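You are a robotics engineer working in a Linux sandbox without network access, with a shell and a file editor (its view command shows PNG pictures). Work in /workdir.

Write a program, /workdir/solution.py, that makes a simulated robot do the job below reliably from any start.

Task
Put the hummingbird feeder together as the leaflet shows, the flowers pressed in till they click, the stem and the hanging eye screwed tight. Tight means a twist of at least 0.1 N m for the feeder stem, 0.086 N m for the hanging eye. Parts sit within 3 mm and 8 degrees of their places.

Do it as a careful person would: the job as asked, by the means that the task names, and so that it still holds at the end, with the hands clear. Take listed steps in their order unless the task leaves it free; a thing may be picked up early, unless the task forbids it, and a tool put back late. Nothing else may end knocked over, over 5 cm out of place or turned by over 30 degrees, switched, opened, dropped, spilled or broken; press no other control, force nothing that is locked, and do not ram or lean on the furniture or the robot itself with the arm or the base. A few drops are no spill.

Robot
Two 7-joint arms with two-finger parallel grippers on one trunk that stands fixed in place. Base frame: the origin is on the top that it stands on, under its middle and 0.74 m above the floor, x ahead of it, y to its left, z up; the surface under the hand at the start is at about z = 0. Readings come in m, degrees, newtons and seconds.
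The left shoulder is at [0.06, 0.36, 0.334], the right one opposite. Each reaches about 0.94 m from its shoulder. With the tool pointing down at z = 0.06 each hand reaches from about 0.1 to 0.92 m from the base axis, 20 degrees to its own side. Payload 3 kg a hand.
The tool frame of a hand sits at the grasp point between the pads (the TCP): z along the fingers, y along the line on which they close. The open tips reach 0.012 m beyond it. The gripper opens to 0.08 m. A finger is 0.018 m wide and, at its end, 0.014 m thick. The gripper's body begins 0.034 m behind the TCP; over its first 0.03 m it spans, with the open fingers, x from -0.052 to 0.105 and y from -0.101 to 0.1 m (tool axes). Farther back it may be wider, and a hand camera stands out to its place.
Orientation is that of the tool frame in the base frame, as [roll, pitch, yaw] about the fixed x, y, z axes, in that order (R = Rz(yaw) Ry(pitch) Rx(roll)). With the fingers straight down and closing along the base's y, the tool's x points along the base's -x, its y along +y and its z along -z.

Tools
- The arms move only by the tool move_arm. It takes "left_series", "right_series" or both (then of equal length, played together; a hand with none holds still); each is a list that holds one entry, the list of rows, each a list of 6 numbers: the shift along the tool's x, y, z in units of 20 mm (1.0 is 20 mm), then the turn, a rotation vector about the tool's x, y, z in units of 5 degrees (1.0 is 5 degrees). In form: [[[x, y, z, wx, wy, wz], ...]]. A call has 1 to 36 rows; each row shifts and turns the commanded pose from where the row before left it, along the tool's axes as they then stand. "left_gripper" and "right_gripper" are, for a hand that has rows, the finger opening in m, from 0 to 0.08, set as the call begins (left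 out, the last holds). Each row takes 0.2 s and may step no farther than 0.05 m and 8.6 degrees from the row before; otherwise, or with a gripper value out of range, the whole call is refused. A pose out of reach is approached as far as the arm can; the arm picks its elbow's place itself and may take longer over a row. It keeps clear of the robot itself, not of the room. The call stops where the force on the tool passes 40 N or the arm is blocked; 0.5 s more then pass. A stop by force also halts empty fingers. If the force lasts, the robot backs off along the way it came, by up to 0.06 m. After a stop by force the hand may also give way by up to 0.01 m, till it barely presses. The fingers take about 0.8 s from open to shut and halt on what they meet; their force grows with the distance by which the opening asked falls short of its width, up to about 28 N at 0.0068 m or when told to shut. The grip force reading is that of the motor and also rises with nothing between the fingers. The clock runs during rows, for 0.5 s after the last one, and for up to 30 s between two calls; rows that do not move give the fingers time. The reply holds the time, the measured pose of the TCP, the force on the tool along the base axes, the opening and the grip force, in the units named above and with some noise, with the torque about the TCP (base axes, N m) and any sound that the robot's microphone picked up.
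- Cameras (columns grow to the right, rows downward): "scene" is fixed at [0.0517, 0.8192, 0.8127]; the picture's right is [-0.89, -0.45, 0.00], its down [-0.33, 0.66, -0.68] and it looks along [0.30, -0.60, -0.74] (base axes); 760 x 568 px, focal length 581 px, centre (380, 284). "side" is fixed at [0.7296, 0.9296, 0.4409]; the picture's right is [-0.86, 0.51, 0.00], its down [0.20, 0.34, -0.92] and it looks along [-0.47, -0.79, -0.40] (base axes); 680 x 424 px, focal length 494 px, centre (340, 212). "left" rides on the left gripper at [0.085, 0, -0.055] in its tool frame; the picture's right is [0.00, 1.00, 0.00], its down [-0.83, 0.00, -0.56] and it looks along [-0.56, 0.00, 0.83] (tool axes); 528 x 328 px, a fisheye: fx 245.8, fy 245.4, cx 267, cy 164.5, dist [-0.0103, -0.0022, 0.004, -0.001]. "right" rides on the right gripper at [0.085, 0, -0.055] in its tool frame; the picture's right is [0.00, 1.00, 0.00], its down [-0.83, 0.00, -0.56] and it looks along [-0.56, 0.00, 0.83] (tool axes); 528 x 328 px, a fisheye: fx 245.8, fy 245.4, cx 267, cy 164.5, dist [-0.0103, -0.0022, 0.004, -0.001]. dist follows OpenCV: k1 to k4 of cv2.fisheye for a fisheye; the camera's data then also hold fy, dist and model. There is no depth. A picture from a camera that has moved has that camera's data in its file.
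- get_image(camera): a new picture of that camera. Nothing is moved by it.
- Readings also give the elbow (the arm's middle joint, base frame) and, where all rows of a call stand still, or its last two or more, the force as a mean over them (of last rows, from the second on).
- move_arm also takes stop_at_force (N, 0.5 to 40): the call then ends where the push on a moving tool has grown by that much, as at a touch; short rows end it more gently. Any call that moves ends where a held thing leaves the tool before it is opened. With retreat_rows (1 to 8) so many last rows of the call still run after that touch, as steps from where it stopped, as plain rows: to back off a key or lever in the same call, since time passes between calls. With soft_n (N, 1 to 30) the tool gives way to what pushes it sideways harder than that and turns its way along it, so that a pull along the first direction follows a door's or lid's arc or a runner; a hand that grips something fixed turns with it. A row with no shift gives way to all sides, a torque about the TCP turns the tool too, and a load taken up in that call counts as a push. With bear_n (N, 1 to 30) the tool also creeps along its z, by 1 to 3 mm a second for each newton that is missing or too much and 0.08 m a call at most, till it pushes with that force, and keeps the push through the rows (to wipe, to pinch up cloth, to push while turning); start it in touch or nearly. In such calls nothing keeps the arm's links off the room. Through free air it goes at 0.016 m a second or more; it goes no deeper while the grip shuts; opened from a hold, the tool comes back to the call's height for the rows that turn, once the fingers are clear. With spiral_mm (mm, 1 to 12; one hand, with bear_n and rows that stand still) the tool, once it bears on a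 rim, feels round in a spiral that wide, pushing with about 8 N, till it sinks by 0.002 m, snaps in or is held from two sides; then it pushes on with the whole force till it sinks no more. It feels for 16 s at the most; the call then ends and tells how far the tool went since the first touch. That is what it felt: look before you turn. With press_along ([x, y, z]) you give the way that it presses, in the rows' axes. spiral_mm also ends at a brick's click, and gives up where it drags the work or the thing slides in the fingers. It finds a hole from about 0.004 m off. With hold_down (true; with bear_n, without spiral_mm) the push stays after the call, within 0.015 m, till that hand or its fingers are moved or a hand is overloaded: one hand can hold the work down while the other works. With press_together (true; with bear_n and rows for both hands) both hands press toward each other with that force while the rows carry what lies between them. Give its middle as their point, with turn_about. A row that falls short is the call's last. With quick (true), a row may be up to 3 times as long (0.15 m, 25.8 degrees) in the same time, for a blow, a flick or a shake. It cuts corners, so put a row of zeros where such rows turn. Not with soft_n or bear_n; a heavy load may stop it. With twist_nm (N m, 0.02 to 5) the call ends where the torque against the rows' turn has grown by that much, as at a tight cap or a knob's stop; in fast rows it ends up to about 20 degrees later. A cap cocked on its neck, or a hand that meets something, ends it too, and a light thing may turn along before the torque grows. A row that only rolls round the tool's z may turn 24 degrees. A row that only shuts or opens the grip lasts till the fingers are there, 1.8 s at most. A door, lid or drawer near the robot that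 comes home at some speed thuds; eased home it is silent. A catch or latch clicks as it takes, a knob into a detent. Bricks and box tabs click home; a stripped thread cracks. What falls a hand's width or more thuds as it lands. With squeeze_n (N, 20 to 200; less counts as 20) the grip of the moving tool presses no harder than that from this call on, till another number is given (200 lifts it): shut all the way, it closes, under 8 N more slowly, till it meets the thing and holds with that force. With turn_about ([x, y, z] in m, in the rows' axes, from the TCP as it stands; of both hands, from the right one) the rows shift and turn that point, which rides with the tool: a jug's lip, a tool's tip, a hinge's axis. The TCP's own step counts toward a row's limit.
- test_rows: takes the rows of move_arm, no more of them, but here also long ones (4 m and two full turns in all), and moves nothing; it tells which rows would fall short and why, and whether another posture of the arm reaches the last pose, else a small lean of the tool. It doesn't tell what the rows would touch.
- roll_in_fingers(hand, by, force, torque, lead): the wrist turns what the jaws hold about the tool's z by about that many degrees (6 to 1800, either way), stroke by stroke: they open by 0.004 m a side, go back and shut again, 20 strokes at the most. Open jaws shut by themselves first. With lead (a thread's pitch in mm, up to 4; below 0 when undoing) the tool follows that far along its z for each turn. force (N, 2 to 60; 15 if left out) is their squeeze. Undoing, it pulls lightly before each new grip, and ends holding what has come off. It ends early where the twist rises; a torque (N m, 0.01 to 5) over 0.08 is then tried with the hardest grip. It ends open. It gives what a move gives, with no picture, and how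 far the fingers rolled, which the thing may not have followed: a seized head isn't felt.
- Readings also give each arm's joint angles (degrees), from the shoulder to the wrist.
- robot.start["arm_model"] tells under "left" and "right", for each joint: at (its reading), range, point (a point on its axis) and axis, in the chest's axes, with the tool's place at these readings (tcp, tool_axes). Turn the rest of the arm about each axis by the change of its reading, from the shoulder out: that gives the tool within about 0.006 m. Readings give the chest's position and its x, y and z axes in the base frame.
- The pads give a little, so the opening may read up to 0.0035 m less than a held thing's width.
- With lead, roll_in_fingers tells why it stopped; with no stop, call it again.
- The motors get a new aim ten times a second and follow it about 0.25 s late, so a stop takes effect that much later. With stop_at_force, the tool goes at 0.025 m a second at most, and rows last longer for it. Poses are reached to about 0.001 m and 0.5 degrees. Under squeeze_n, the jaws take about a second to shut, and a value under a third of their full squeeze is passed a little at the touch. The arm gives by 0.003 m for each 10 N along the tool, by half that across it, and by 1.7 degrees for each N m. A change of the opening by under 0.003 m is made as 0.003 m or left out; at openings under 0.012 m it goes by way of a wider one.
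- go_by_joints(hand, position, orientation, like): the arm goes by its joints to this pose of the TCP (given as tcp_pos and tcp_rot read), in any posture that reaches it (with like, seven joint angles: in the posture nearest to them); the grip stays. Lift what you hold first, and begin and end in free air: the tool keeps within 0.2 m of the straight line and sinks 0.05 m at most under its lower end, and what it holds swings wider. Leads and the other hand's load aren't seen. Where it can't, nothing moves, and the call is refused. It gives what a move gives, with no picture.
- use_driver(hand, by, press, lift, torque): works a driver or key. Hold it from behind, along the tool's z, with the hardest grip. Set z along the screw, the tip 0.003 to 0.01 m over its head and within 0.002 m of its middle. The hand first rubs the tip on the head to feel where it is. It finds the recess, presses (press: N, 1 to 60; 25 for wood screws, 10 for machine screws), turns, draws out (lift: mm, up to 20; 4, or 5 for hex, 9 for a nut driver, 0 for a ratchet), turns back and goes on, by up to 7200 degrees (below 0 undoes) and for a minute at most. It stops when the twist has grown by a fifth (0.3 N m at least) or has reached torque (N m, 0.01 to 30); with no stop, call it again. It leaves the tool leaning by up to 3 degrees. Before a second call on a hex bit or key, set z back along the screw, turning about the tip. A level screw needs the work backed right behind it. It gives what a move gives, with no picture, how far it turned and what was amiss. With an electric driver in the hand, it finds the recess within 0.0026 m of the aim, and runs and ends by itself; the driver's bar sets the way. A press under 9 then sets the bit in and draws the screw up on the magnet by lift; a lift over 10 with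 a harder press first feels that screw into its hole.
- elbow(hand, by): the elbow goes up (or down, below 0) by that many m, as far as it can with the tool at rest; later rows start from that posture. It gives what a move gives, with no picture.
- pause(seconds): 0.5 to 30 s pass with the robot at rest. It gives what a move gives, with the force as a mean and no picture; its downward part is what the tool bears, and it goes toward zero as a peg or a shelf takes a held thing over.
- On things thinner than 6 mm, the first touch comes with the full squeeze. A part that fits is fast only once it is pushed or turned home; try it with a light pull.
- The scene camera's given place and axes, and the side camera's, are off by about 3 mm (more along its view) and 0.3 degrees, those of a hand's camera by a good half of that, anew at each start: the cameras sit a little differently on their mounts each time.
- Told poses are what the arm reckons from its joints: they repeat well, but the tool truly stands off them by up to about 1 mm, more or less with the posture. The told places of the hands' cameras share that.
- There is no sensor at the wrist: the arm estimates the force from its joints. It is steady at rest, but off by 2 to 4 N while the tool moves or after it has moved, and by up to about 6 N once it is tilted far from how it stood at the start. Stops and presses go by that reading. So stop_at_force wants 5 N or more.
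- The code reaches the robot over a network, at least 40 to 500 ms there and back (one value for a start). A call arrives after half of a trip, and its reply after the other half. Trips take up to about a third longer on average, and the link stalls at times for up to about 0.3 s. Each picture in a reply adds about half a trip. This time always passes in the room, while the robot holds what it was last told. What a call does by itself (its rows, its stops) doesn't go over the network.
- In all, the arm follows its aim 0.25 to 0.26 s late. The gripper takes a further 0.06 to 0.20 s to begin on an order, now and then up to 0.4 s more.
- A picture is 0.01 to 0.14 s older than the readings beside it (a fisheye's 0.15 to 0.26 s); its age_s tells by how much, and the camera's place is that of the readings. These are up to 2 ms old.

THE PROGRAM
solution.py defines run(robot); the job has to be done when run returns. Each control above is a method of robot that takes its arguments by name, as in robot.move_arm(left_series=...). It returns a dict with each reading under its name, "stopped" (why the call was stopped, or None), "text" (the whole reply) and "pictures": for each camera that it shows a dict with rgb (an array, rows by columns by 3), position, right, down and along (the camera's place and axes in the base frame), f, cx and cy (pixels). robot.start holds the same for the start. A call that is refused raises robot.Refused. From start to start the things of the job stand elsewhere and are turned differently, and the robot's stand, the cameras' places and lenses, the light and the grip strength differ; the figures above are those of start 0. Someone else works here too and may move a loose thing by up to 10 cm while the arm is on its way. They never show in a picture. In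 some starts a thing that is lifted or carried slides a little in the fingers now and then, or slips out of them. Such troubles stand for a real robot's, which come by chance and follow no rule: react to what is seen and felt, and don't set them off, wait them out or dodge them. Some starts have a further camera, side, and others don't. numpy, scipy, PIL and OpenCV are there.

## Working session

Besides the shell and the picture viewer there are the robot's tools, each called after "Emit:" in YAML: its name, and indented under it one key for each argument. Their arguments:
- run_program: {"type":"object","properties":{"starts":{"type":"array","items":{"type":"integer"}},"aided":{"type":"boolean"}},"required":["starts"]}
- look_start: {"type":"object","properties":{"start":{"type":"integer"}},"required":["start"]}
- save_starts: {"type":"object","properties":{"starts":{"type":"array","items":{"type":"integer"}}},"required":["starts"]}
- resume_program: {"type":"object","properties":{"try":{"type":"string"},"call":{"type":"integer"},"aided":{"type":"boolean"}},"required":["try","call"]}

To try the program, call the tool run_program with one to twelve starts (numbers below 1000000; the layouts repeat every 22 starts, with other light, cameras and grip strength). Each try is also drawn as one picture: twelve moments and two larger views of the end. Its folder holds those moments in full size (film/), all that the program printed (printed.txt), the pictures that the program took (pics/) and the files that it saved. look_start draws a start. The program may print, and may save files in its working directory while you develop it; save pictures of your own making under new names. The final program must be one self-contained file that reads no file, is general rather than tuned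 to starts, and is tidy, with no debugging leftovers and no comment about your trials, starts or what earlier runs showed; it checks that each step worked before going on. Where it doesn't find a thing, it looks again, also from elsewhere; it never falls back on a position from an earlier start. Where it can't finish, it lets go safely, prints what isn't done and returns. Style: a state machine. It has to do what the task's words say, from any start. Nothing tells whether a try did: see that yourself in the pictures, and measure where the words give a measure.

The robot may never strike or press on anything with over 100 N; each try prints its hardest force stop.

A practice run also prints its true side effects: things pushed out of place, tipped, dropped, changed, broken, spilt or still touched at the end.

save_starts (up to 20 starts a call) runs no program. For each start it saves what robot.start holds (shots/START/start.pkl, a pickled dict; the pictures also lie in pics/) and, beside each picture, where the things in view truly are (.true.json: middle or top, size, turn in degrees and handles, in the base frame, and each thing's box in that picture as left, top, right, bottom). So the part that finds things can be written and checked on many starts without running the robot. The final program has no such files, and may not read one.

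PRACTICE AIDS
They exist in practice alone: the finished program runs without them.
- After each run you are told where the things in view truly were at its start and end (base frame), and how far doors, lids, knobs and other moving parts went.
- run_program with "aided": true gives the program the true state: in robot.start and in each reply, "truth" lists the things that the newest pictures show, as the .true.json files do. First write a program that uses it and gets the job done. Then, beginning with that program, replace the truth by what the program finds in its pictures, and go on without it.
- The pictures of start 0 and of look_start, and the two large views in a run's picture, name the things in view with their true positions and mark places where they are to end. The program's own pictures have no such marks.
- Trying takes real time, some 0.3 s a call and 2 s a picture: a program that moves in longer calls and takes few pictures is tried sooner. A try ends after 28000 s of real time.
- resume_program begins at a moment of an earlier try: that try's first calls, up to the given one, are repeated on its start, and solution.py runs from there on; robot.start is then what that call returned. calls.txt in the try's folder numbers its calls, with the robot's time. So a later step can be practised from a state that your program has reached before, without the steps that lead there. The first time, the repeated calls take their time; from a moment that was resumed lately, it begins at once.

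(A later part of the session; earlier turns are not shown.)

```bash
cd /workdir; ls; wc -l src/*; pgrep -af dry.py; tail -5 tmp/dry_c.txt
```

```text
__pycache__
pics
runs
shots
solution.py
src
start0
tmp
   130 src/a_head.py
   105 src/b_kin.py
   221 src/c_shapes.py
   269 src/d_vision.py
   166 src/e_room.py
   157 src/f_plan.py
   155 src/g_parts.py
   314 src/h_find.py
   302 src/i_world.py
   109 src/k_arms.py
   148 src/m_rig.py
   417 src/n_choose.py
   709 src/p_job.py
  3202 total
101 L3 dy+0.04 OK cpu 68 {'put_down': 3} {}
102 L3 dy-0.01 OK cpu 51 {'put_down': 2} {}
103 L12 dy+0.20 OK cpu 85 {'make_room': 2, 'rake': 1, 'put_down': 2} {}
104 L15 dy-0.11 OK cpu 51 {'put_down': 2} {}
105 L14 dy+0.14 OK cpu 59 {'put_down': 1} {}
```

```bash
cd /workdir; cat src/f_plan.py; cat src/m_rig.py
```

```text
# --------------------------------------------------------------------------------------------
# Postures and ways
# --------------------------------------------------------------------------------------------

TRAVEL_GAP = 0.02


def between(A, B, step=0.02, turn_step=8.0):
    """The poses along the straight way from A to B, without A."""
    distance, degrees = gap_between(A, B)
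    count = int(max(distance / step, degrees / turn_step)) + 1
    return [blend(A, B, k / count) for k in range(1, count + 1)]


def posture_cost(joints):
    """Low for postures that are far from the joints' limits and from a flip of the wrist."""
    return (0.002 * np.maximum(25 - joint_margin(joints), 0) ** 2
            + 0.003 * np.maximum(20 - joints[..., 5], 0) ** 2
            + 0.006 * np.abs(joints[..., 2]) + 0.003 * np.abs(joints[..., 4])
            + 0.02 * np.maximum(np.abs(joints[..., 4]) - 100, 0)
            + 0.01 * np.maximum(np.abs(joints[..., 0]) - 90, 0))


class Reach:
    """The posture in which the arm starts on a straight way, and what it costs."""

    def __init__(self, joints, cost):
        self.joints, self.cost = joints, cost


def find_reach(space, now, start, ends, opening, load=None, extra_cost=None, least=0.004):
    """A posture at the start pose, in free air, from which the tool can go straight through the
    end poses. None if there is none."""
    options = postures(space.hand, start)
    if not len(options):
        return None
    cost = posture_cost(options) + 0.003 * np.abs(options - now).max(axis=1)
    if extra_cost:
        cost += extra_cost(options)
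    order = np.argsort(cost)[:60]
    options, cost = options[order], cost[order]
    gap = space.arm_gap(options, opening, load)
    crowding = space.crowding(np.linspace(options, (options + now) / 2, 3)).max(axis=0)
    cost += np.where(gap > least, 20 * np.maximum(0.03 - gap, 0) + crowding, np.inf)
    poses = [T for A, B in zip([start] + ends, ends) for T in between(A, B, 0.03, 15)]
    for _ in range(4):
        best = np.argmin(cost)
        if np.isinf(cost[best]):
            break
        if not poses:
            return Reach(options[best], cost[best])
        track = follow(space.hand, options[best], poses)
        if track is not None and space.arm_gap(track, opening, whole=False).min() > 0.004:
            return Reach(options[best], cost[best] + posture_cost(track).max())
        cost[np.abs(options - options[best]).max(axis=1) < 15] = np.inf
    return None


def find_route(space, start, goal, opening, load=None, refused=()):
    """Postures that lead from start to goal in free air, the goal last, without the legs that
    the robot has refused. None if there are none."""
    hand, random = space.hand, np.random.default_rng(0)
    ends = np.array([start, goal])
    end_gaps = space.arm_gap(ends, opening, load)

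    def free(a, b):
        count = int(np.abs(b - a).max() / 2.5) + 2
        steps = np.linspace(a, b, count)
        near = np.abs(steps[:, None] - ends).max(axis=2)
        needed = np.minimum(TRAVEL_GAP, (end_gaps - 0.003 + 0.001 * near).min(axis=1))
        return not is_refused(a, b) and all(
            (space.arm_gap(steps[k::4], opening, load) > needed[k::4]).all()
            for k in (2, 0, 1, 3) if k < count)

    def is_refused(a, b):
        return any(np.abs(leg - pair).max() < 15 for leg in refused for pair in ([a, b], [b, a]))

    def raised(joints):
        T = tool_pose(hand, joints)
        track = follow(hand, joints, [moved(T, UP * z) for z in np.arange(0.03, 0.31, 0.03)])
        return [] if track is None else [q for q in track[2::3] if elbow_is_up(q)]

    if free(start, goal):
        return [goal]
    trees = [[[end]] + [[end, q] for q in raised(end) if free(end, q)] for end in ends]
    pairs = sorted(((a, b) for a in trees[0] for b in trees[1]), key=lambda p: len(p[0] + p[1]))
    way = next((a + b[::-1] for a, b in pairs if free(a[-1], b[-1])), None)
    for attempt in range(300):
        if way:
            break
        side = attempt % 2
        aim = np.clip((start + goal) / 2 + random.normal(0, 25 + attempt / 6, 7),
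                      JOINT_RANGE[:, 0] + 10, JOINT_RANGE[:, 1] - 10)
        branch = min(trees[side], key=lambda path: np.linalg.norm(path[-1] - aim))
        aim = branch[-1] + (aim - branch[-1]) * min(1, 40 / np.abs(aim - branch[-1]).max())
        if elbow_is_up(aim) and aim[5] > 0 and free(branch[-1], aim):
            trees[side].append(branch + [aim])
            other = min(trees[1 - side], key=lambda path: np.linalg.norm(path[-1] - aim))
            if free(aim, other[-1]):
                way = (branch + [aim] + other[::-1])[::1 - 2 * side]
    if not way:
        return None
    route, at = [], 0
    while at < len(way) - 1:
        at = next((k for k in range(len(way) - 1, at + 1, -1) if free(way[at], way[k])), at + 1)
        route.append(way[at])
    return route


def short_legs(hand, start, goal):
    """Cuts a move of the joints into legs on which the tool strays little from a straight line."""
    points = tool_pose(hand, np.linspace(start, goal, 11))[:, :3, 3]
    stray = np.linalg.norm(points - np.linspace(points[0], points[-1], 11), axis=1).max()
    if stray < 0.12 and min(points[0, 2], points[-1, 2]) - points[:, 2].min() < 0.03:
        return [goal]
    middle = (start + goal) / 2
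    return short_legs(hand, start, middle) + short_legs(hand, middle, goal)


def viewing_pose(point, distance, yaw, slant):
    """The tool pose whose camera sees the point from that far, on a line that leans from the
    vertical by slant and runs along yaw. The tool stays nearer to upright than that line."""
    off_centre = np.clip(0.5 * (slant - CAMERA_SLANT), -14, 14)
    R = turn(2, yaw) @ turn(1, CAMERA_SLANT + off_centre - slant) @ DOWN
    line = (turn(2, yaw) @ turn(1, -slant))[:3, 2]
    return moved(R, point + distance * line - apply(R, CAMERA_MOUNT[:3, 3]))


def likeness(eye, point, views):
    """A cost for looking at the point from nearly the same side as one of these views does."""
    return sum(0.05 * max(35 - angle(eye - point, view.eye - point), 0) for view in views)


def find_view(space, now, point, choices, screens, penalty=None, extra_cost=None):
    """A posture from which the camera sees the point past the screens (shape, pose). The choices
    are (distance, slant, cost); penalty rates the camera's place."""
    options = []
    for distance, slant, cost in choices:
        for yaw in range(0, 360, 20):
            T = viewing_pose(point, distance, yaw, slant)
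            eye = apply(T, CAMERA_MOUNT[:3, 3])
            options.append((cost + (penalty(eye) if penalty else 0), T, eye))
    best = None
    for cost, T, eye in sorted(options, key=lambda option: option[0]):
        if np.isinf(cost) or (best and cost + 0.3 > best.cost):
            break
        sight = as_balls(np.linspace(eye, point + 0.012 * unit(eye - point), 50), 0.0)
        clear = min(shape_gap(sight, FIXTURES + screens), ball_gap(sight, space.other_arm))
        if clear < 0 or space.room_gap(carried(T, PALM_BALLS)) < TRAVEL_GAP:
            continue
        cost += 60 * max(0.012 - clear, 0)
        reach = find_reach(space, now, T, [], WIDE_OPEN, None, extra_cost, least=0.015)
        if reach and (best is None or reach.cost + cost < best.cost):
            best = Reach(reach.joints, reach.cost + cost)
    return best


# --------------------------------------------------------------------------------------------
# The arms in the room: safe moves and looks
# --------------------------------------------------------------------------------------------

PARKING = {"left": (0.3, 0.58), "right": (0.3, -0.58)}
AS_TAKEN, SLID = (0.8, 0.8, 0.6, 0.6, 0.6, 3), (2, 0.5, 2, 0.8, 6, 3)


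def overlook(x, y, yaw=0):
    """The tool pose whose camera looks down on this place from high up."""
    return (shift(x, y, 0.46) @ turn(2, yaw) @ turn(1, CAMERA_SLANT - 5) @ DOWN
            @ pose(-CAMERA_MOUNT[:3, 3]))


class Load:
    """A thing in a hand, its pose in the tool frame now and as it was taken, and the opening that
    held it at first."""

    def __init__(self, thing, T, width):
        self.thing, self.T, self.taken, self.width = thing, T, T, width
        self.setbacks = 0

    def body(self):
        return self.thing.part.shape, self.T

    def expect(self, tool, T, sigma):
        """A fit that expects the thing at this pose in the tool frame. The spin of a part that is
        nearly round is never well known."""
        part = self.thing.part
        fit = Fit(part.shape, tool @ T, sigma, tool[:3, :3])
        if 0 < part.period < 360:
            fit.stiffness[3:, 3:] @= np.eye(3) - 0.85 * np.outer(fit.T[:3, 2], fit.T[:3, 2])
        return fit

    def fit(self, tool):
        """A fit that expects the thing to sit in the fingers as it was taken."""
        fit = self.expect(tool, self.taken, AS_TAKEN)
        fit.T = tool @ self.T
        return fit


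class Rig:
    def __init__(self, robot):
        self.arms, self.world = Arms(robot), World()
        self.load = dict.fromkeys(HANDS)
        self.shunned, self.refused = ({hand: [] for hand in HANDS} for _ in range(2))
        self.failed_poses, self.layings = [], []
        self.parking = {}
        for hand in HANDS:
            options = postures(hand, overlook(*PARKING[hand]))
            self.parking[hand] = Reach(options[np.argmin(posture_cost(options))], 0.0)

    def hand_bodies(self, hand):
        T, load = self.arms.tool(hand), self.load[hand]
        return hand_shapes(T, self.arms.opening(hand)) + (
            [(load.body()[0], T @ load.T)] if load else [])

    def space(self, hand, without=(), other_joints=None, other_opening=WIDE_OPEN):
        """The room for this arm, with the other one as it stands, or in the given posture."""
        other = OTHER[hand]
        if other_joints is None:
            other_joints, bodies = self.arms.joints(other), self.hand_bodies(other)
        else:
            bodies = hand_shapes(tool_pose(other, other_joints), other_opening)
        return Space(hand, self.world.obstacles(without), self.world.wall,
                     robot_balls(other, other_joints, WIDE_OPEN)[0], bodies)

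    def own_space(self, hand, without=()):
        """The room for this arm once the other one is parked."""
        return self.space(hand, without, self.parking[OTHER[hand]].joints)

    def dislike(self, hand):
        """A cost for postures like those to which no way was found."""
        return lambda joints: sum(5.0 * (np.abs(joints - bad).max(axis=1) < 30)
                                  for bad in self.shunned[hand])

    def failures(self, hand, T):
        """How often the hand has been at about this pose in vain."""
        return sum(hand == other and np.less(gap_between(T, F), (0.015, 25)).all()
                   for other, F in self.failed_poses)

    def reach(self, space, start, ends=(), opening=WIDE_OPEN, load=None, **options):
        return find_reach(space, self.arms.joints(space.hand), start, list(ends), opening, load,
                          self.dislike(space.hand), **options)

    def viewpoint(self, space, point, choices, screens, penalty=None):
        return find_view(space, self.arms.joints(space.hand), point, choices, screens, penalty,
                         self.dislike(space.hand))

    def try_travel(self, hand, reach):
        """Goes through free air to the posture of the reach; tells whether there was a way."""
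        arms, load = self.arms, self.load[hand]
        if np.abs(reach.joints - arms.joints(hand)).max() < 1:
            return True
        for _ in range(6):
            route = find_route(self.space(hand), arms.joints(hand), reach.joints,
                               arms.opening(hand), load and load.body(), self.refused[hand])
            if route is None:
                break
            for goal in route:
                leg = np.array([arms.joints(hand), goal])
                if not all(self.swing(hand, joints) for joints in short_legs(hand, *leg)):
                    self.refused[hand].append(leg)
                    break
            else:
                return True
        self.shunned[hand].append(reach.joints)
        return False

    def travel(self, hand, reach):
        if reach is None or not self.try_travel(hand, reach):
            raise NoWay(f"the {hand} arm has no way for its next move")

    def swing(self, hand, joints):
        """Goes to the posture by the joints; tells whether the robot agreed to."""
        if not self.arms.swing(hand, joints):
            return False
        self.check_hold(hand)
        if self.arms.reply["stopped"]:
            raise Setback(f"the {hand} arm was stopped: {self.arms.reply['stopped']}")
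        return True

    def check_hold(self, hand):
        load = self.load[hand]
        if load and self.arms.opening(hand) < min(0.4 * load.width, 2 * MM):
            self.load[hand] = None
            raise Setback(f"the {load.thing.part.name} has left the fingers")

    def is_parked(self, hand):
        return gap_between(self.arms.tool(hand), overlook(*PARKING[hand]))[0] < 0.01

    def park(self, hand):
        """Takes the arm out of the way; if the other one blocks it, that one goes first."""
        if not self.is_parked(hand) and not self.try_travel(hand, self.parking[hand]):
            self.travel(OTHER[hand], self.parking[OTHER[hand]])
            self.travel(hand, self.parking[hand])

    def look(self, hand):
        """A picture of that hand's camera, taken at rest."""
        arms, other = self.arms, OTHER[hand]
        picture = arms.picture(hand)
        blockers = [(PALM_BODY, arms.tool(hand)), (PALM, arms.tool(other)), *FIXTURES,
                    *((FINGER_SHADOW, arms.tool(h) @ F)
                      for h in HANDS for F in finger_poses(arms.opening(h)))]
        balls = np.concatenate([robot_balls(h, arms.joints(h), WIDE_OPEN)[0] for h in HANDS])
        return View(picture, arms.tool(hand) @ arms.mount[hand], blockers, balls)
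```

```bash
cd /workdir; pkill -f dry.py; grep -c OK tmp/dry_c.txt; wc -l tmp/dry_c.txt; cat src/p_job.py
```

```text
51
51 tmp/dry_c.txt


# --------------------------------------------------------------------------------------------
# The job
# --------------------------------------------------------------------------------------------

OVERLOOKS = {"left": [(0.3, 0.58, 0), (0.42, 0.36, 0), (0.42, 0.0, 0), (0.28, 0.12, 0)],
             "right": [(0.3, -0.58, 0), (0.42, -0.36, 0), (0.28, -0.12, 0)]}
BESIDE_ROBOT = {"left": [(0.04, 0.74, 90), (0.17, 0.7, 60), (0.28, 0.14, -50)],
                "right": [(0.04, -0.74, -90), (0.17, -0.7, -60), (0.28, -0.14, 50)]}
ROUND_FEEDER = np.array([(0.1, -0.1, 0), (0.1, 0.1, 0), (0.0, 0.0, 0)])
OTHER_PLACES = [(0, 0, 0), (0.06, 0.05, 0), (-0.02, -0.05, 0), (0.12, -0.03, 0)]
FAR_VIEWS = [(0.22, 50, 1.5), (0.28, 45, 2.0), (0.26, 60, 2.2), (0.36, 42, 3.0)]
TOP_VIEWS = [(0.2, 5, 0), (0.24, 5, 0.3), (0.22, 20, 0.4), (0.22, 35, 0.8), (0.3, 25, 1.4),
             *FAR_VIEWS]
SIDE_VIEWS = [(0.15, 34, 0), (0.17, 20, 0.3), (0.17, 50, 0.3), (0.22, 34, 0.6), (0.26, 20, 1.0),
              *FAR_VIEWS]
LOW_VIEWS = [(0.19, 68, 0), (0.22, 68, 0.2), (0.26, 70, 0.5), (0.22, 55, 0.6), (0.26, 55, 0.9),
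             (0.31, 65, 1.2), (0.3, 76, 1.4), (0.36, 72, 1.8), (0.43, 74, 2.6)]
SLIDES = [(0, 8, 0), (0, -4, 0), *product((-3, 0, 3), (0, 3), (-12, 0, 12))]
ON_TABLE = (3, 3, 1, 0.2, 0.2, 2)
ROUND_HOLE = sorted((np.array([i + j % 2 / 2, 0.87 * j, 0]) * 1.3 * MM
                     for i, j in product(range(-4, 5), range(-2, 3))),
                    key=lambda offset: np.hypot(offset[0], 1.8 * offset[1]))[:31]
FIRM_PUSH, LIGHT_PUSH, PULL = 4.5 * MM, 0.8 * MM, 8 * MM
GENTLE_STEP = 3.5 * MM
FLOWER_PUSHES = np.array([4, 9, 11, 14, 17]) * MM
PATIENCE = 80


class State(Enum):
    SURVEY = auto()
    CHOOSE = auto()
    SLIDE_FEEDER = auto()
    INSPECT = auto()
    FETCH = auto()
    MAKE_ROOM = auto()
    RAKE = auto()
    PUT_DOWN = auto()
    HAND_OVER = auto()
    ALIGN = auto()
    INSERT = auto()
    START_THREAD = auto()
    RELEASE = auto()
    CHECK = auto()
    SCREW = auto()
    TIGHTEN = auto()
    CHECK_SCREW = auto()
    REVIEW = auto()
    RECOVER = auto()
    FINISH = auto()
    DONE = auto()


class Job:
    """The state machine. Each state is a method that returns the next state."""

    def __init__(self, robot):
        self.rig = Rig(robot)
        self.arms, self.world = self.rig.arms, self.rig.world
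        self.state = State.SURVEY
        self.thing = self.hand = self.seating = self.raked = None
        self.watching = False
        self.views, self.poor_views, self.troubles = [], [], []
        self.surveys = self.slides = self.clearings = self.effort = 0
        self.facing = self.setback = None
        self.steps_at_review = STEPS

    def run(self):
        while self.state is not State.DONE:
            self.effort += 1
            if self.effort == PATIENCE:
                self.state = State.FINISH
            try:
                self.state = getattr(self, self.state.name.lower())()
            except (Setback, ValueError, IndexError) as setback:
                again = isinstance(setback, NoWay) and str(setback) != self.setback
                self.setback = str(setback)
                if self.effort >= PATIENCE:
                    self.state = State.DONE
                elif not again:
                    self.state = State.RECOVER

    @property
    def step(self):
        return self.world.steps_left()[0]

    @property
    def load(self):
        return self.rig.load[self.hand]

    def survey(self):
        """Looks over the table, and beside the robot too if the next part is missing. With a part
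        in one hand, the other one only looks for the feeder."""
        world = self.world
        if not self.surveys:
            for hand in HANDS:
                T = self.arms.tool(hand)
                self.arms.line(hand, moved(T, UP * (0.4 - T[2, 3])))
        self.surveys += 1
        if any(self.rig.load.values()):
            world.locate_feeder(world.chart(self.look_over_feeder(OTHER[self.hand])))
            return State.CHOOSE
        views = self.look_over(OVERLOOKS)
        world.survey(views)
        if self.facing is None:
            self.facing = heading(world.basin[:, 0])
        if world.steps_left() and not self.unfinished() and not self.options():
            world.survey(views + self.look_over(BESIDE_ROBOT))
        return State.CHOOSE

    def look_over(self, places):
        """Pictures from high above these places, each time a little off in another way."""
        rig, views = self.rig, []
        offset = np.array(OTHER_PLACES[(self.surveys - 1) % len(OTHER_PLACES)])
        for hand in places:
            rig.park(OTHER[hand])
            for place in places[hand]:
                reach = rig.reach(rig.space(hand), overlook(*(place + offset)))
                if reach and rig.try_travel(hand, reach):
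                    views.append(rig.look(hand))
        if len(views) < 2:
            raise Setback("the arms find no place to look from")
        return views

    def look_over_feeder(self, hand):
        return self.look_over({hand: (*self.world.basin[:2, 3], 0) + ROUND_FEEDER})

    def options(self):
        return [thing for thing in self.world.loose if self.step.part in thing.kinds]

    def cornered(self):
        """The later parts that have to come out from beside a shoulder before the stem, which is
        the only rake, is screwed in. One that was raked counts till it has been seen again."""
        return [thing for thing in self.world.loose
                if self.step.part is STEMS and thing.small and self.troubles_with(thing) < 7 and (
                    sleeve_gap(thing.centre[None]) < 0.05 or thing is self.raked and not thing.posed)]

    def unfinished(self):
        """The part that stands on its thread and is not yet tight, if there is one."""
        return next((thing for thing in self.world.seated if not thing.fast), None)

    def choose(self):
        """Goes on with the part in hand, or picks the loose thing that is likeliest to serve."""
        world = self.world
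        if any(self.rig.load.values()):
            fit_to_seat = self.load.thing.part is self.step.part and self.load.setbacks < 3
            return State.ALIGN if fit_to_seat and not self.cornered() else State.PUT_DOWN
        if world.steps_left() != self.steps_at_review:
            return State.REVIEW
        if not world.steps_left():
            return State.FINISH
        world.stuck, self.thing = None, self.unfinished()
        if self.thing:
            return State.SCREW if self.thing.to_turn > 0 else State.TIGHTEN
        if cramping(world.basin[:2, 3]) > 0.025 and self.slides < 3 and not world.count(COVERS):
            return State.SLIDE_FEEDER
        if not self.options():
            raise Setback(f"no {self.step.part.name} is to be seen")
        self.thing = min(self.cornered() or self.options(), key=lambda thing: (
            self.troubles_with(thing) + np.linalg.norm(thing.centre - world.basin[:3, 3])))
        return State.INSPECT

    def slide_feeder(self):
        """Slides the feeder away from the robot, so that the hands get to all its sockets, or away
        from a stuck thing. By its stem it is carried just off the table."""
        rig, arms, world, handle = self.rig, self.arms, self.world, self.world.handle()
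        self.slides += 1
        plan, world.stuck = plan_slide(rig, handle), None
        if plan is None:
            return State.CHOOSE
        hand = self.hand = plan.hand
        rig.park(OTHER[hand])
        rig.travel(hand, plan.reach)
        if handle.part is BASINS:
            fit = best_fit(BASIN, [world.basin], [rig.look(hand)], world.known([BASIN]))
            if fit.support < 0.4:
                raise Setback("the basin cannot be made out")
            handle.T = fit.T
        else:
            world.follow_feeder([rig.look(hand)])
        self.close_on(handle.part, handle.T @ plan.grip.T, plan)
        start, rise = arms.aim[hand], UP * PULL / 2 * (handle.part is STEMS)
        for way in (rise, plan.way, -rise):
            if way.any():
                arms.line(hand, moved(arms.aim[hand], way), stop_at_force=15)
        world.move_feeder(pose((arms.aim[hand] - start)[:3, 3] * (1, 1, 0)), start[:3, 3])
        self.let_go(plan.opening)
        return State.SURVEY

    def troubles_with(self, thing):
        return sum(np.linalg.norm(thing.centre - place) < 0.03 for place in self.troubles)

    def look_at(self, thing, choices, unlike=()):
        """A picture of the thing by the handier camera, from elsewhere than those other views."""
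        rig, centre, screens = self.rig, thing.centre, self.world.known([thing])
        reaches = {hand: rig.viewpoint(rig.own_space(hand), centre, choices, screens,
                                       lambda eye: likeness(eye, centre, unlike)) for hand in HANDS}
        hand = min(HANDS, key=lambda hand: reaches[hand].cost + 0.7 * rig.is_parked(hand)
                   if reaches[hand] else np.inf)
        rig.park(OTHER[hand])
        rig.travel(hand, reaches[hand])
        return rig.look(hand)

    def inspect(self):
        """Finds out from two sides how the thing and its neighbours lie."""
        world, thing = self.world, self.thing
        farther = 0.0 if thing.small else 0.06
        self.views = []
        for choices in (TOP_VIEWS, SIDE_VIEWS):
            self.views.append(self.look_at(thing, [(d + farther, *more) for d, *more in choices],
                                           self.views + self.poor_views[-4:]))
            if len(self.views) == 1:
                world.restock(self.views, thing.centre)
                if thing not in world.loose:
                    return State.CHOOSE
        near = [other for other in world.loose if other is not thing and other.small
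                and np.linalg.norm((other.centre - thing.centre)[:2]) < 0.1 + farther]
        found = world.identify(thing, self.views)
        if sum(world.identify(other, self.views) for other in near) and not found:
            found = world.identify(thing, self.views)
        self.poor_views = [] if found and len(thing.kinds) == 1 else self.poor_views + self.views
        if not found:
            raise Setback(f"the {thing.part.name} cannot be made out")
        due = thing.part is self.step.part and not self.cornered()
        if world.stuck or thing in self.cornered() or (due and not self.accept()):
            return State.FETCH
        self.troubles.append(thing.centre)
        return State.CHOOSE

    def fetch(self):
        """Takes the thing, after a last look from just above it."""
        rig, arms, world, thing = self.rig, self.arms, self.world, self.thing
        plan = plan_fetch(rig, self.step, thing)
        if plan is None:
            return State.MAKE_ROOM
        hand = self.hand = plan.hand
        rig.park(OTHER[hand])
        rig.travel(hand, plan.reach)
        views, blockers = [rig.look(hand)] + self.views, world.known([thing])
        fit = refine([Fit(thing.part.shape, thing.T, (3, 3, 0.7, 2, 2, 4))], views, blockers, slack=1)
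        T = fit.T @ plan.grip.T
        rig.failed_poses.append((hand, T))
        if fit.supports[0] < 0.6 and appraise(fit, thing.part, views[:1], blockers).purities[0] < 0.3:
            self.troubles.append(thing.centre)
            return State.INSPECT
        self.close_on(thing.part, T, plan)
        world.loose.remove(thing)
        rig.load[hand] = Load(thing, inv(arms.tool(hand)) @ fit.T, arms.opening(hand))
        low, high = way_up(thing, T, plan.rise)
        arms.line(hand, low)
        arms.shut(hand)
        arms.line(hand, high)
        rig.check_hold(hand)
        rig.failed_poses.pop()
        as_planned = (-3 * MM < arms.opening(hand) - plan.grip.width < 2 * MM
                      and self.find_load([rig.look(hand)]).supports.max() > 0.4)
        return {plan_seat: State.ALIGN, plan_meeting: State.HAND_OVER, plan_sweep: State.RAKE,
                plan_laying: State.PUT_DOWN}[plan.onward if as_planned else plan_laying]

    def close_on(self, part, T, plan):
        """Brings the fingers round the part, to this tool pose, and shuts them: only lightly in an
        awkward grip, which may wedge the part against the table."""
        arms, hand = self.arms, self.hand
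        arms.line(hand, T @ shift(z=-0.03), opening=plan.opening)
        arms.line(hand, T, stop_at_force=10)
        if gap_between(arms.tool(hand), T)[0] > 4 * MM:
            raise Setback(f"the fingers met something at the {part.name}")
        arms.shut(hand, FULL_SQUEEZE if plan.grip.fitting else LIGHT_SQUEEZE)
        if arms.opening(hand) < 1.5 * MM:
            raise Setback(f"the fingers missed the {part.name}")

    def make_room(self):
        """No hand can take the thing. Its fellows go first, which may clear the way; after that
        its helpers are tried in turn. If one of these is stuck too, all may be looked over anew."""
        world, thing = self.world, self.thing
        helpful = helpers(self.rig, world.stuck or thing)
        if not helpful or (world.stuck and self.clearings % 2 == 0):
            raise Setback(f"there is no room to take the {thing.part.name}")
        self.troubles.append(thing.centre)
        if world.stuck or self.troubles_with(thing) < 2:
            return State.CHOOSE
        world.stuck, self.thing = thing, helpful[self.clearings % len(helpful)]
        self.clearings += 1
        return State.INSPECT if self.thing in world.loose else State.SLIDE_FEEDER

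    def rake(self):
        """Pushes the stuck thing into the open with the nut of the stem."""
        rig, arms, hand, stuck = self.rig, self.arms, self.hand, self.world.stuck
        plan = plan_sweep(rig, self.step, hand, self.load)
        if plan:
            planned = self.load.T
            rig.park(OTHER[hand])
            rig.travel(hand, plan.reach)
            self.find_load([rig.look(hand)])
            slid = plan.poses[0][:3, :3] @ (self.load.T - planned)[:3, 3]
            for T in plan.poses:
                if not arms.line(hand, moved(T, -slid), stop_at_force=12):
                    break
            short = np.linalg.norm((plan.poses[-1] - arms.aim[hand])[:2, 3])
            stuck.T, stuck.posed = pose(stuck.centre + plan.way * max(plan.length - short, 0)), False
            rig.failed_poses.append((hand, plan.nut))
            self.raked = stuck
            arms.line(hand, lifted(arms.aim[hand]))
            rig.check_hold(hand)
            self.find_load([rig.look(hand)])
        return State.PUT_DOWN

    def find_load(self, views):
        """Corrects the pose of the part in the hand, which may have slid or turned there; gives
        its pose in the first view."""
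        tool, load, blockers = self.arms.tool(self.hand), self.load, self.world.known()

        def slid(x=0, z=0, degrees=0):
            T = shift(x * MM, 0, z * MM) @ turn(1, degrees) @ load.T
            return refine([load.expect(tool, T, SLID)], views, blockers, slack=1.5)
< truncated lines 319-411 >
...(OTHER[hand])
        way = [self.seat_pose(z) for z in np.linspace(self.seating.slide, self.step.depth + HOVER, 4)]
        holder = [body for T in way for body in hand_shapes(T, self.seating.opening)]
        space.other_hand += holder + [(PALM, way[0] @ shift(z=-WITHDRAW))]
        if self.step.thread:
            space.other_hand += [(PALM, wound(way[0], entry, a)) for a in range(30, 360, 30)]
        low = self.seat_pose(self.step.depth)
        own = unit((apply(low, CAMERA_MOUNT[:3, 3]) - entry) * (1, 1, 0))
        for _ in range(9):
            reach = rig.viewpoint(
                space, entry, LOW_VIEWS, self.world.known() + hand_shapes(low, self.load.width),
                lambda eye: (1.5 * (own @ unit((eye - entry) * (1, 1, 0))) ** 2
                             + likeness(eye, entry, self.poor_views[-2:])))
            in_view = reach is not None and reach.cost < 7
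            self.watching = in_view and rig.try_travel(OTHER[hand], reach)
            if self.watching or not in_view:
                break

    def both_views(self):
        hands = (self.hand, OTHER[self.hand]) if self.watching else (self.hand,)
        return [self.rig.look(hand) for hand in hands]

    def fit_with_base(self, fit, views):
        """Refines the fit of the part together with one of its base, which it gives."""
        shape = self.step.base
        under = Fit(shape, self.world.base(self.step), ON_TABLE)
        refine([fit, under], views, [body for body in self.world.known([self.thing])
                                     if body[0] is not shape], slack=1.5)
        return under

    def measure(self):
        """Corrects the pose of the part in the hand and that of the feeder by new pictures."""
        views = self.both_views()
        self.find_load(views)
        tool = self.arms.tool(self.hand)
        held = self.load.fit(tool)
        under = self.fit_with_base(held, views)
        if held.supports.max() < 0.2 or (under.supports.max() < 0.28 and self.step.base is BASIN):
            self.poor_views += views[1:]
            raise Setback(f"the {self.step.part.name} and its place cannot be made out")
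        if held.supports.max() > 0.4:
            self.load.T = inv(tool) @ held.T
        if under.supports.max() > 0.4 or self.step.base is BASIN:
            self.world.move_feeder(under.T @ inv(under.guess), held.T[:3, 3])
        else:
            self.world.follow_feeder(views)

    def height(self):
        """How far above its seat the part in the hand is."""
        return self.arms.tool(self.hand)[2, 3] - self.seat_pose(0)[2, 3]

    def insert(self):
        """Lowers the part into its place. If it meets the rim, it feels for the hole round it,
        farthest along the pads, where the part may have slid. A thread is tried in any case."""
        arms, step, hand = self.arms, self.step, self.hand
        arms.clicks, clear = 0, step.depth + 3 * MM
        offsets = apply(turn(2, heading(arms.aim[hand][:, 1]) - 90), ROUND_HOLE + ROUND_HOLE[:1])
        for number, offset in enumerate(offsets):
            if number:
                clear = max(clear, self.height() + 3 * MM)
                arms.play(hand, [moved(arms.aim[hand], UP * 3 * MM),
                                 moved(self.seat_pose(clear), offset)])
                if number % 6 == 0:
                    self.measure()
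                    arms.line(hand, moved(self.seat_pose(clear), offset))
            bottom = moved(self.seat_pose(self.seating.slide or -4 * MM), offset)
            arms.line(hand, bottom, GENTLE_STEP, stop_at_force=10)
            self.rig.check_hold(hand)
            entered = self.press_home() if step.part is FLOWERS else self.height() < step.entered
            if entered or (step.thread and number == len(ROUND_HOLE)):
                self.load.T = moved(self.load.T, -offset @ arms.aim[hand][:3, :3])
                return State.START_THREAD if step.thread else State.RELEASE
        raise Setback(f"the {step.part.name} does not go into its place")

    def press_home(self):
        """Presses the flower down till it clicks; tells whether it did. Once its peg is in the
        port, it is pressed harder and harder, and taken anew in case it is wedged."""
        arms, hand = self.arms, self.hand
        for number, push in enumerate(FLOWER_PUSHES):
            if arms.clicks or (number and self.height() > self.step.entered):
                break
            if number > 1:
                arms.press(hand, 0)
                arms.grip(hand, self.load.width + 4 * MM)
                arms.shut(hand)
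            arms.press(hand, push)
        arms.press(hand, 0)
        if arms.clicks:
            self.world.clicked_ports.append(self.seating.place)
        return arms.clicks > 0

    def stroke(self, axis, degrees, push, **options):
        """Turns the part in the fingers clockwise; the push keeps the feeder from turning along.
        Tells by how many degrees the hand went."""
        arms, hand = self.arms, self.hand
        arms.line(hand, moved(arms.aim[hand], -UP * push))
        turned = arms.wind(hand, axis, degrees, PITCH, **options)
        arms.relax(hand)
        return turned

    def start_thread(self):
        """Gives the part its first stroke. If the thread has caught, the feeder comes along when
        the part is pulled up a little."""
        arms, world, step, hand = self.arms, self.world, self.step, self.hand
        turned = self.stroke((arms.aim[hand] @ self.load.T)[:3, 3], arms.wrist_room(hand, 1),
                             FIRM_PUSH)
        low, base = arms.aim[hand], world.base(step)
        arms.line(hand, moved(low, UP * PULL))
        views, blockers = self.both_views(), [b for b in world.known() if b[0] is not step.base]
        fit = max((refine([Fit(step.base, moved(base, UP * z), (1.5, 1.5, 3, 1, 1, 2))], views,
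                          blockers, slack=1.5) for z in (0, PULL)), key=Fit.merit)
        if fit.supports.max() > 0.4 and fit.T[2, 3] - base[2, 3] < 0.35 * PULL:
            raise Setback(f"the thread of the {step.part.name} has not caught")
        arms.line(hand, low)
        self.load.thing.fast, self.load.thing.to_turn = False, step.thread.degrees + 30 - turned
        return State.RELEASE

    def release(self):
        """Lets go and draws the hand back."""
        load = self.load
        self.thing, load.thing.T = load.thing, self.seat_pose(0) @ load.T
        self.rig.load[self.hand] = None
        (self.world.loose if self.thing.fast else self.world.seated).append(self.thing)
        self.let_go(self.seating.opening)
        self.seating = None
        return State.CHECK if self.thing.fast else State.SCREW

    def let_go(self, opening):
        arms, hand = self.arms, self.hand
        arms.grip(hand, opening)
        arms.line(hand, arms.aim[hand] @ shift(z=-WITHDRAW))
        arms.line(hand, moved(arms.aim[hand], UP * 0.02), opening=WIDE_OPEN)

    def check(self):
        """Looks whether the part sits in its place; if that is in doubt, it is inspected."""
        fit = Fit(self.thing.part.shape, self.thing.T, (3, 3, 3, 5, 5, 5))
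        under = self.fit_with_base(fit, self.both_views())
        if under.supports.max() > 0.4:
            self.world.move_feeder(under.T @ inv(under.guess), fit.T[:3, 3])
        self.thing.T = fit.T
        return State.CHOOSE if fit.supports.max() > 0.45 and self.accept() else State.INSPECT

    def accept(self):
        """Counts the thing as seated if it is; tells whether."""
        if self.thing.part is not self.step.part or not self.world.seat(self.thing, self.step):
            return False
        self.note_progress()
        return True

    def note_progress(self):
        self.effort = self.clearings = 0
        self.poor_views, self.rig.layings = [], []

    def come_to_thread(self, candidates):
        """Puts the open fingers round the part that stands on its thread."""
        rig, thing = self.rig, self.thing
        plan = plan_turning(rig, thing, candidates)
        if plan is None:
            raise Setback(f"there is no room to turn the {thing.part.name}")
        hand = self.hand = plan.hand
        rig.park(OTHER[hand])
        rig.travel(hand, plan.reach)
        for back in (0.03, 0.0):
            self.centre_fingers(plan, back)
        return plan

    def centre_fingers(self, plan, back=0.0):
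        """Looks where the feeder stands now, and brings the fingers to their grip at the spin that
        the hand has, or that far short of it."""
        arms, hand, thing = self.arms, self.hand, self.thing
        self.world.follow_feeder([self.rig.look(hand)])
        arms.aim[hand] = arms.tool(hand)
        T = moved(thing.T @ plan.grip.T, UP * PITCH * max(thing.to_turn, 0) / 360)
        T = wound(T, thing.T[:3, 3], heading(T[:, 1]) - heading(arms.aim[hand][:, 1]))
        if not arms.line(hand, T @ shift(z=-back), opening=plan.opening, stop_at_force=10):
            raise Setback(f"the fingers met something at the {thing.part.name}")

    def shut_on_thread(self, plan):
        self.arms.shut(self.hand, THREAD_SQUEEZE)
        if not -4 * MM < self.arms.opening(self.hand) - plan.grip.width < 3 * MM:
            raise Setback(f"the fingers missed the {self.thing.part.name}")

    def screw(self):
        """Runs the part down its thread, stroke by stroke."""
        arms, thing = self.arms, self.thing
        plan = self.come_to_thread(self.step.thread.running)
        hand = plan.hand
        while thing.to_turn > 0:
            lacking = thing.to_turn + 10 - arms.wrist_room(hand, 1)
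            if lacking > 0:
                arms.wind(hand, thing.T[:3, 3], -min(lacking, arms.wrist_room(hand, -1)), step=20)
                self.centre_fingers(plan)
            self.shut_on_thread(plan)
            turned = self.stroke(thing.T[:3, 3], min(thing.to_turn + 1, arms.wrist_room(hand, 1)),
                                 FIRM_PUSH)
            thing.to_turn -= turned
            arms.grip(hand, plan.opening)
            if thing.to_turn > 0 and turned < 20:
                raise Setback(f"the hand has no room to turn the {thing.part.name}")
        self.let_go(plan.opening)
        return State.TIGHTEN

    def tighten(self):
        """At the end of its thread the part takes the feeder along under a light push. It is then
        turned under a firm push till the pads slip, and the feeder is set back as it faced."""
        arms, world, thing = self.arms, self.world, self.thing
        plan = self.come_to_thread(self.step.thread.firm)
        hand, axis = plan.hand, thing.T[:3, 3]
        self.shut_on_thread(plan)
        arms.line(hand, moved(arms.aim[hand], -UP * LIGHT_PUSH))
        for _ in range(2):
            arms.wind(hand, axis, 24, PITCH, step=4)
            if world.follow_feeder([self.rig.look(hand)]) > 3:
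                break
        else:
            thing.to_turn = 120.0
            arms.relax(hand)
            self.let_go(plan.opening)
            return State.SCREW
        self.stroke(thing.T[:3, 3], 22, FIRM_PUSH - LIGHT_PUSH, step=3)
        world.follow_feeder([self.rig.look(hand)])
        strayed, axis = min(wrap(self.facing - heading(world.basin[:, 0])), 60), thing.T[:3, 3]
        if strayed > 8:
            arms.line(hand, moved(arms.aim[hand], UP * PULL / 2))
            world.move_feeder(wound(np.eye(4), axis, arms.wind(hand, axis, -strayed, step=4)), axis)
            arms.line(hand, moved(arms.aim[hand], -UP * PULL / 2))
        self.let_go(plan.opening)
        return State.CHECK_SCREW

    def check_screw(self):
        """Looks from the side whether the tight part has come down to its seat."""
        world, thing = self.world, self.thing
        world.follow_feeder([self.rig.look(self.hand)])
        view = self.look_at(thing, LOW_VIEWS, self.poor_views[-4:])
        fits = [Fit(thing.part.shape, thing.T @ turn(2, a), (1.5, 1.5, 3, 1, 1, 20))
                for a in range(0, max(thing.part.period, 1), 30)]
        fit, under = max(((fit, self.fit_with_base(fit, [view])) for fit in fits),
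                         key=lambda pair: pair[0].merit())
        proud = (inv(under.T @ self.step.places[0]) @ fit.T)[2, 3]
        if fit.support < 0.3 or proud > 2.2 * MM:
            self.poor_views.append(view)
            thing.to_turn = 120.0
            raise Setback(f"the {thing.part.name} is not seen to be down on its seat")
        thing.fast = True
        self.note_progress()
        return State.CHOOSE

    def review(self):
        """After each step, looks whether the perches, which nothing holds down, are still there."""
        self.steps_at_review = self.world.steps_left()
        nearer = "left" if self.world.basin[1, 3] > 0 else "right"
        lost = self.world.lost_perches(self.look_over_feeder(nearer))
        return State.SURVEY if lost else State.CHOOSE

    def recover(self):
        """Draws both hands back from whatever they are at, to look at everything anew. With a part
        in hand, every other try goes without that."""
        rig, arms = self.rig, self.arms
        if self.thing:
            self.troubles.append(self.thing.centre)
        for hand in sorted(HANDS, key=lambda hand: rig.load[hand] is not None):
            load, T = rig.load[hand], arms.tool(hand)
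            if load:
                load.setbacks += 1
                rise = 0.03 * (T[2, 3] < 0.3)
                if self.seating:
                    rig.failed_poses.append((hand, self.seat_pose(0)))
                    rise = max(rise, self.step.depth + HOVER - self.height())
                arms.line(hand, moved(T, UP * rise))
            elif not rig.is_parked(hand):
                arms.relax(hand)
                arms.grip(hand, arms.opening(hand) + 8 * MM)
                arms.line(hand, T @ shift(z=-WITHDRAW), stop_at_force=15)
                arms.grip(hand, WIDE_OPEN)
        self.seating = self.world.stuck = None
        at_once = any(load and load.setbacks % 2 for load in rig.load.values())
        return State.CHOOSE if at_once else State.SURVEY

    def finish(self):
        """Tells what is not done, lays down what is still held, and takes the hands clear."""
        for step in self.world.steps_left():
            print(f"Not done: {len(step.places) - self.world.count(step.part)} x {step.part.name}")
        if self.world.steps_left():
            print(f"The last setback: {self.setback}")
        self.effort = PATIENCE
        if any(self.rig.load.values()):
            with suppress(Setback):
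                self.put_down()
        if any(self.rig.load.values()):
            T = self.arms.tool(self.hand)
            self.arms.line(self.hand, moved(T, -UP * T[2, 3]), stop_at_force=8)
            self.rig.load[self.hand] = None
            self.let_go(self.arms.opening(self.hand) + 9 * MM)
        for hand in HANDS:
            with suppress(Setback):
                self.rig.park(hand)
        return State.DONE


def run(robot):
    Job(robot).run()
```

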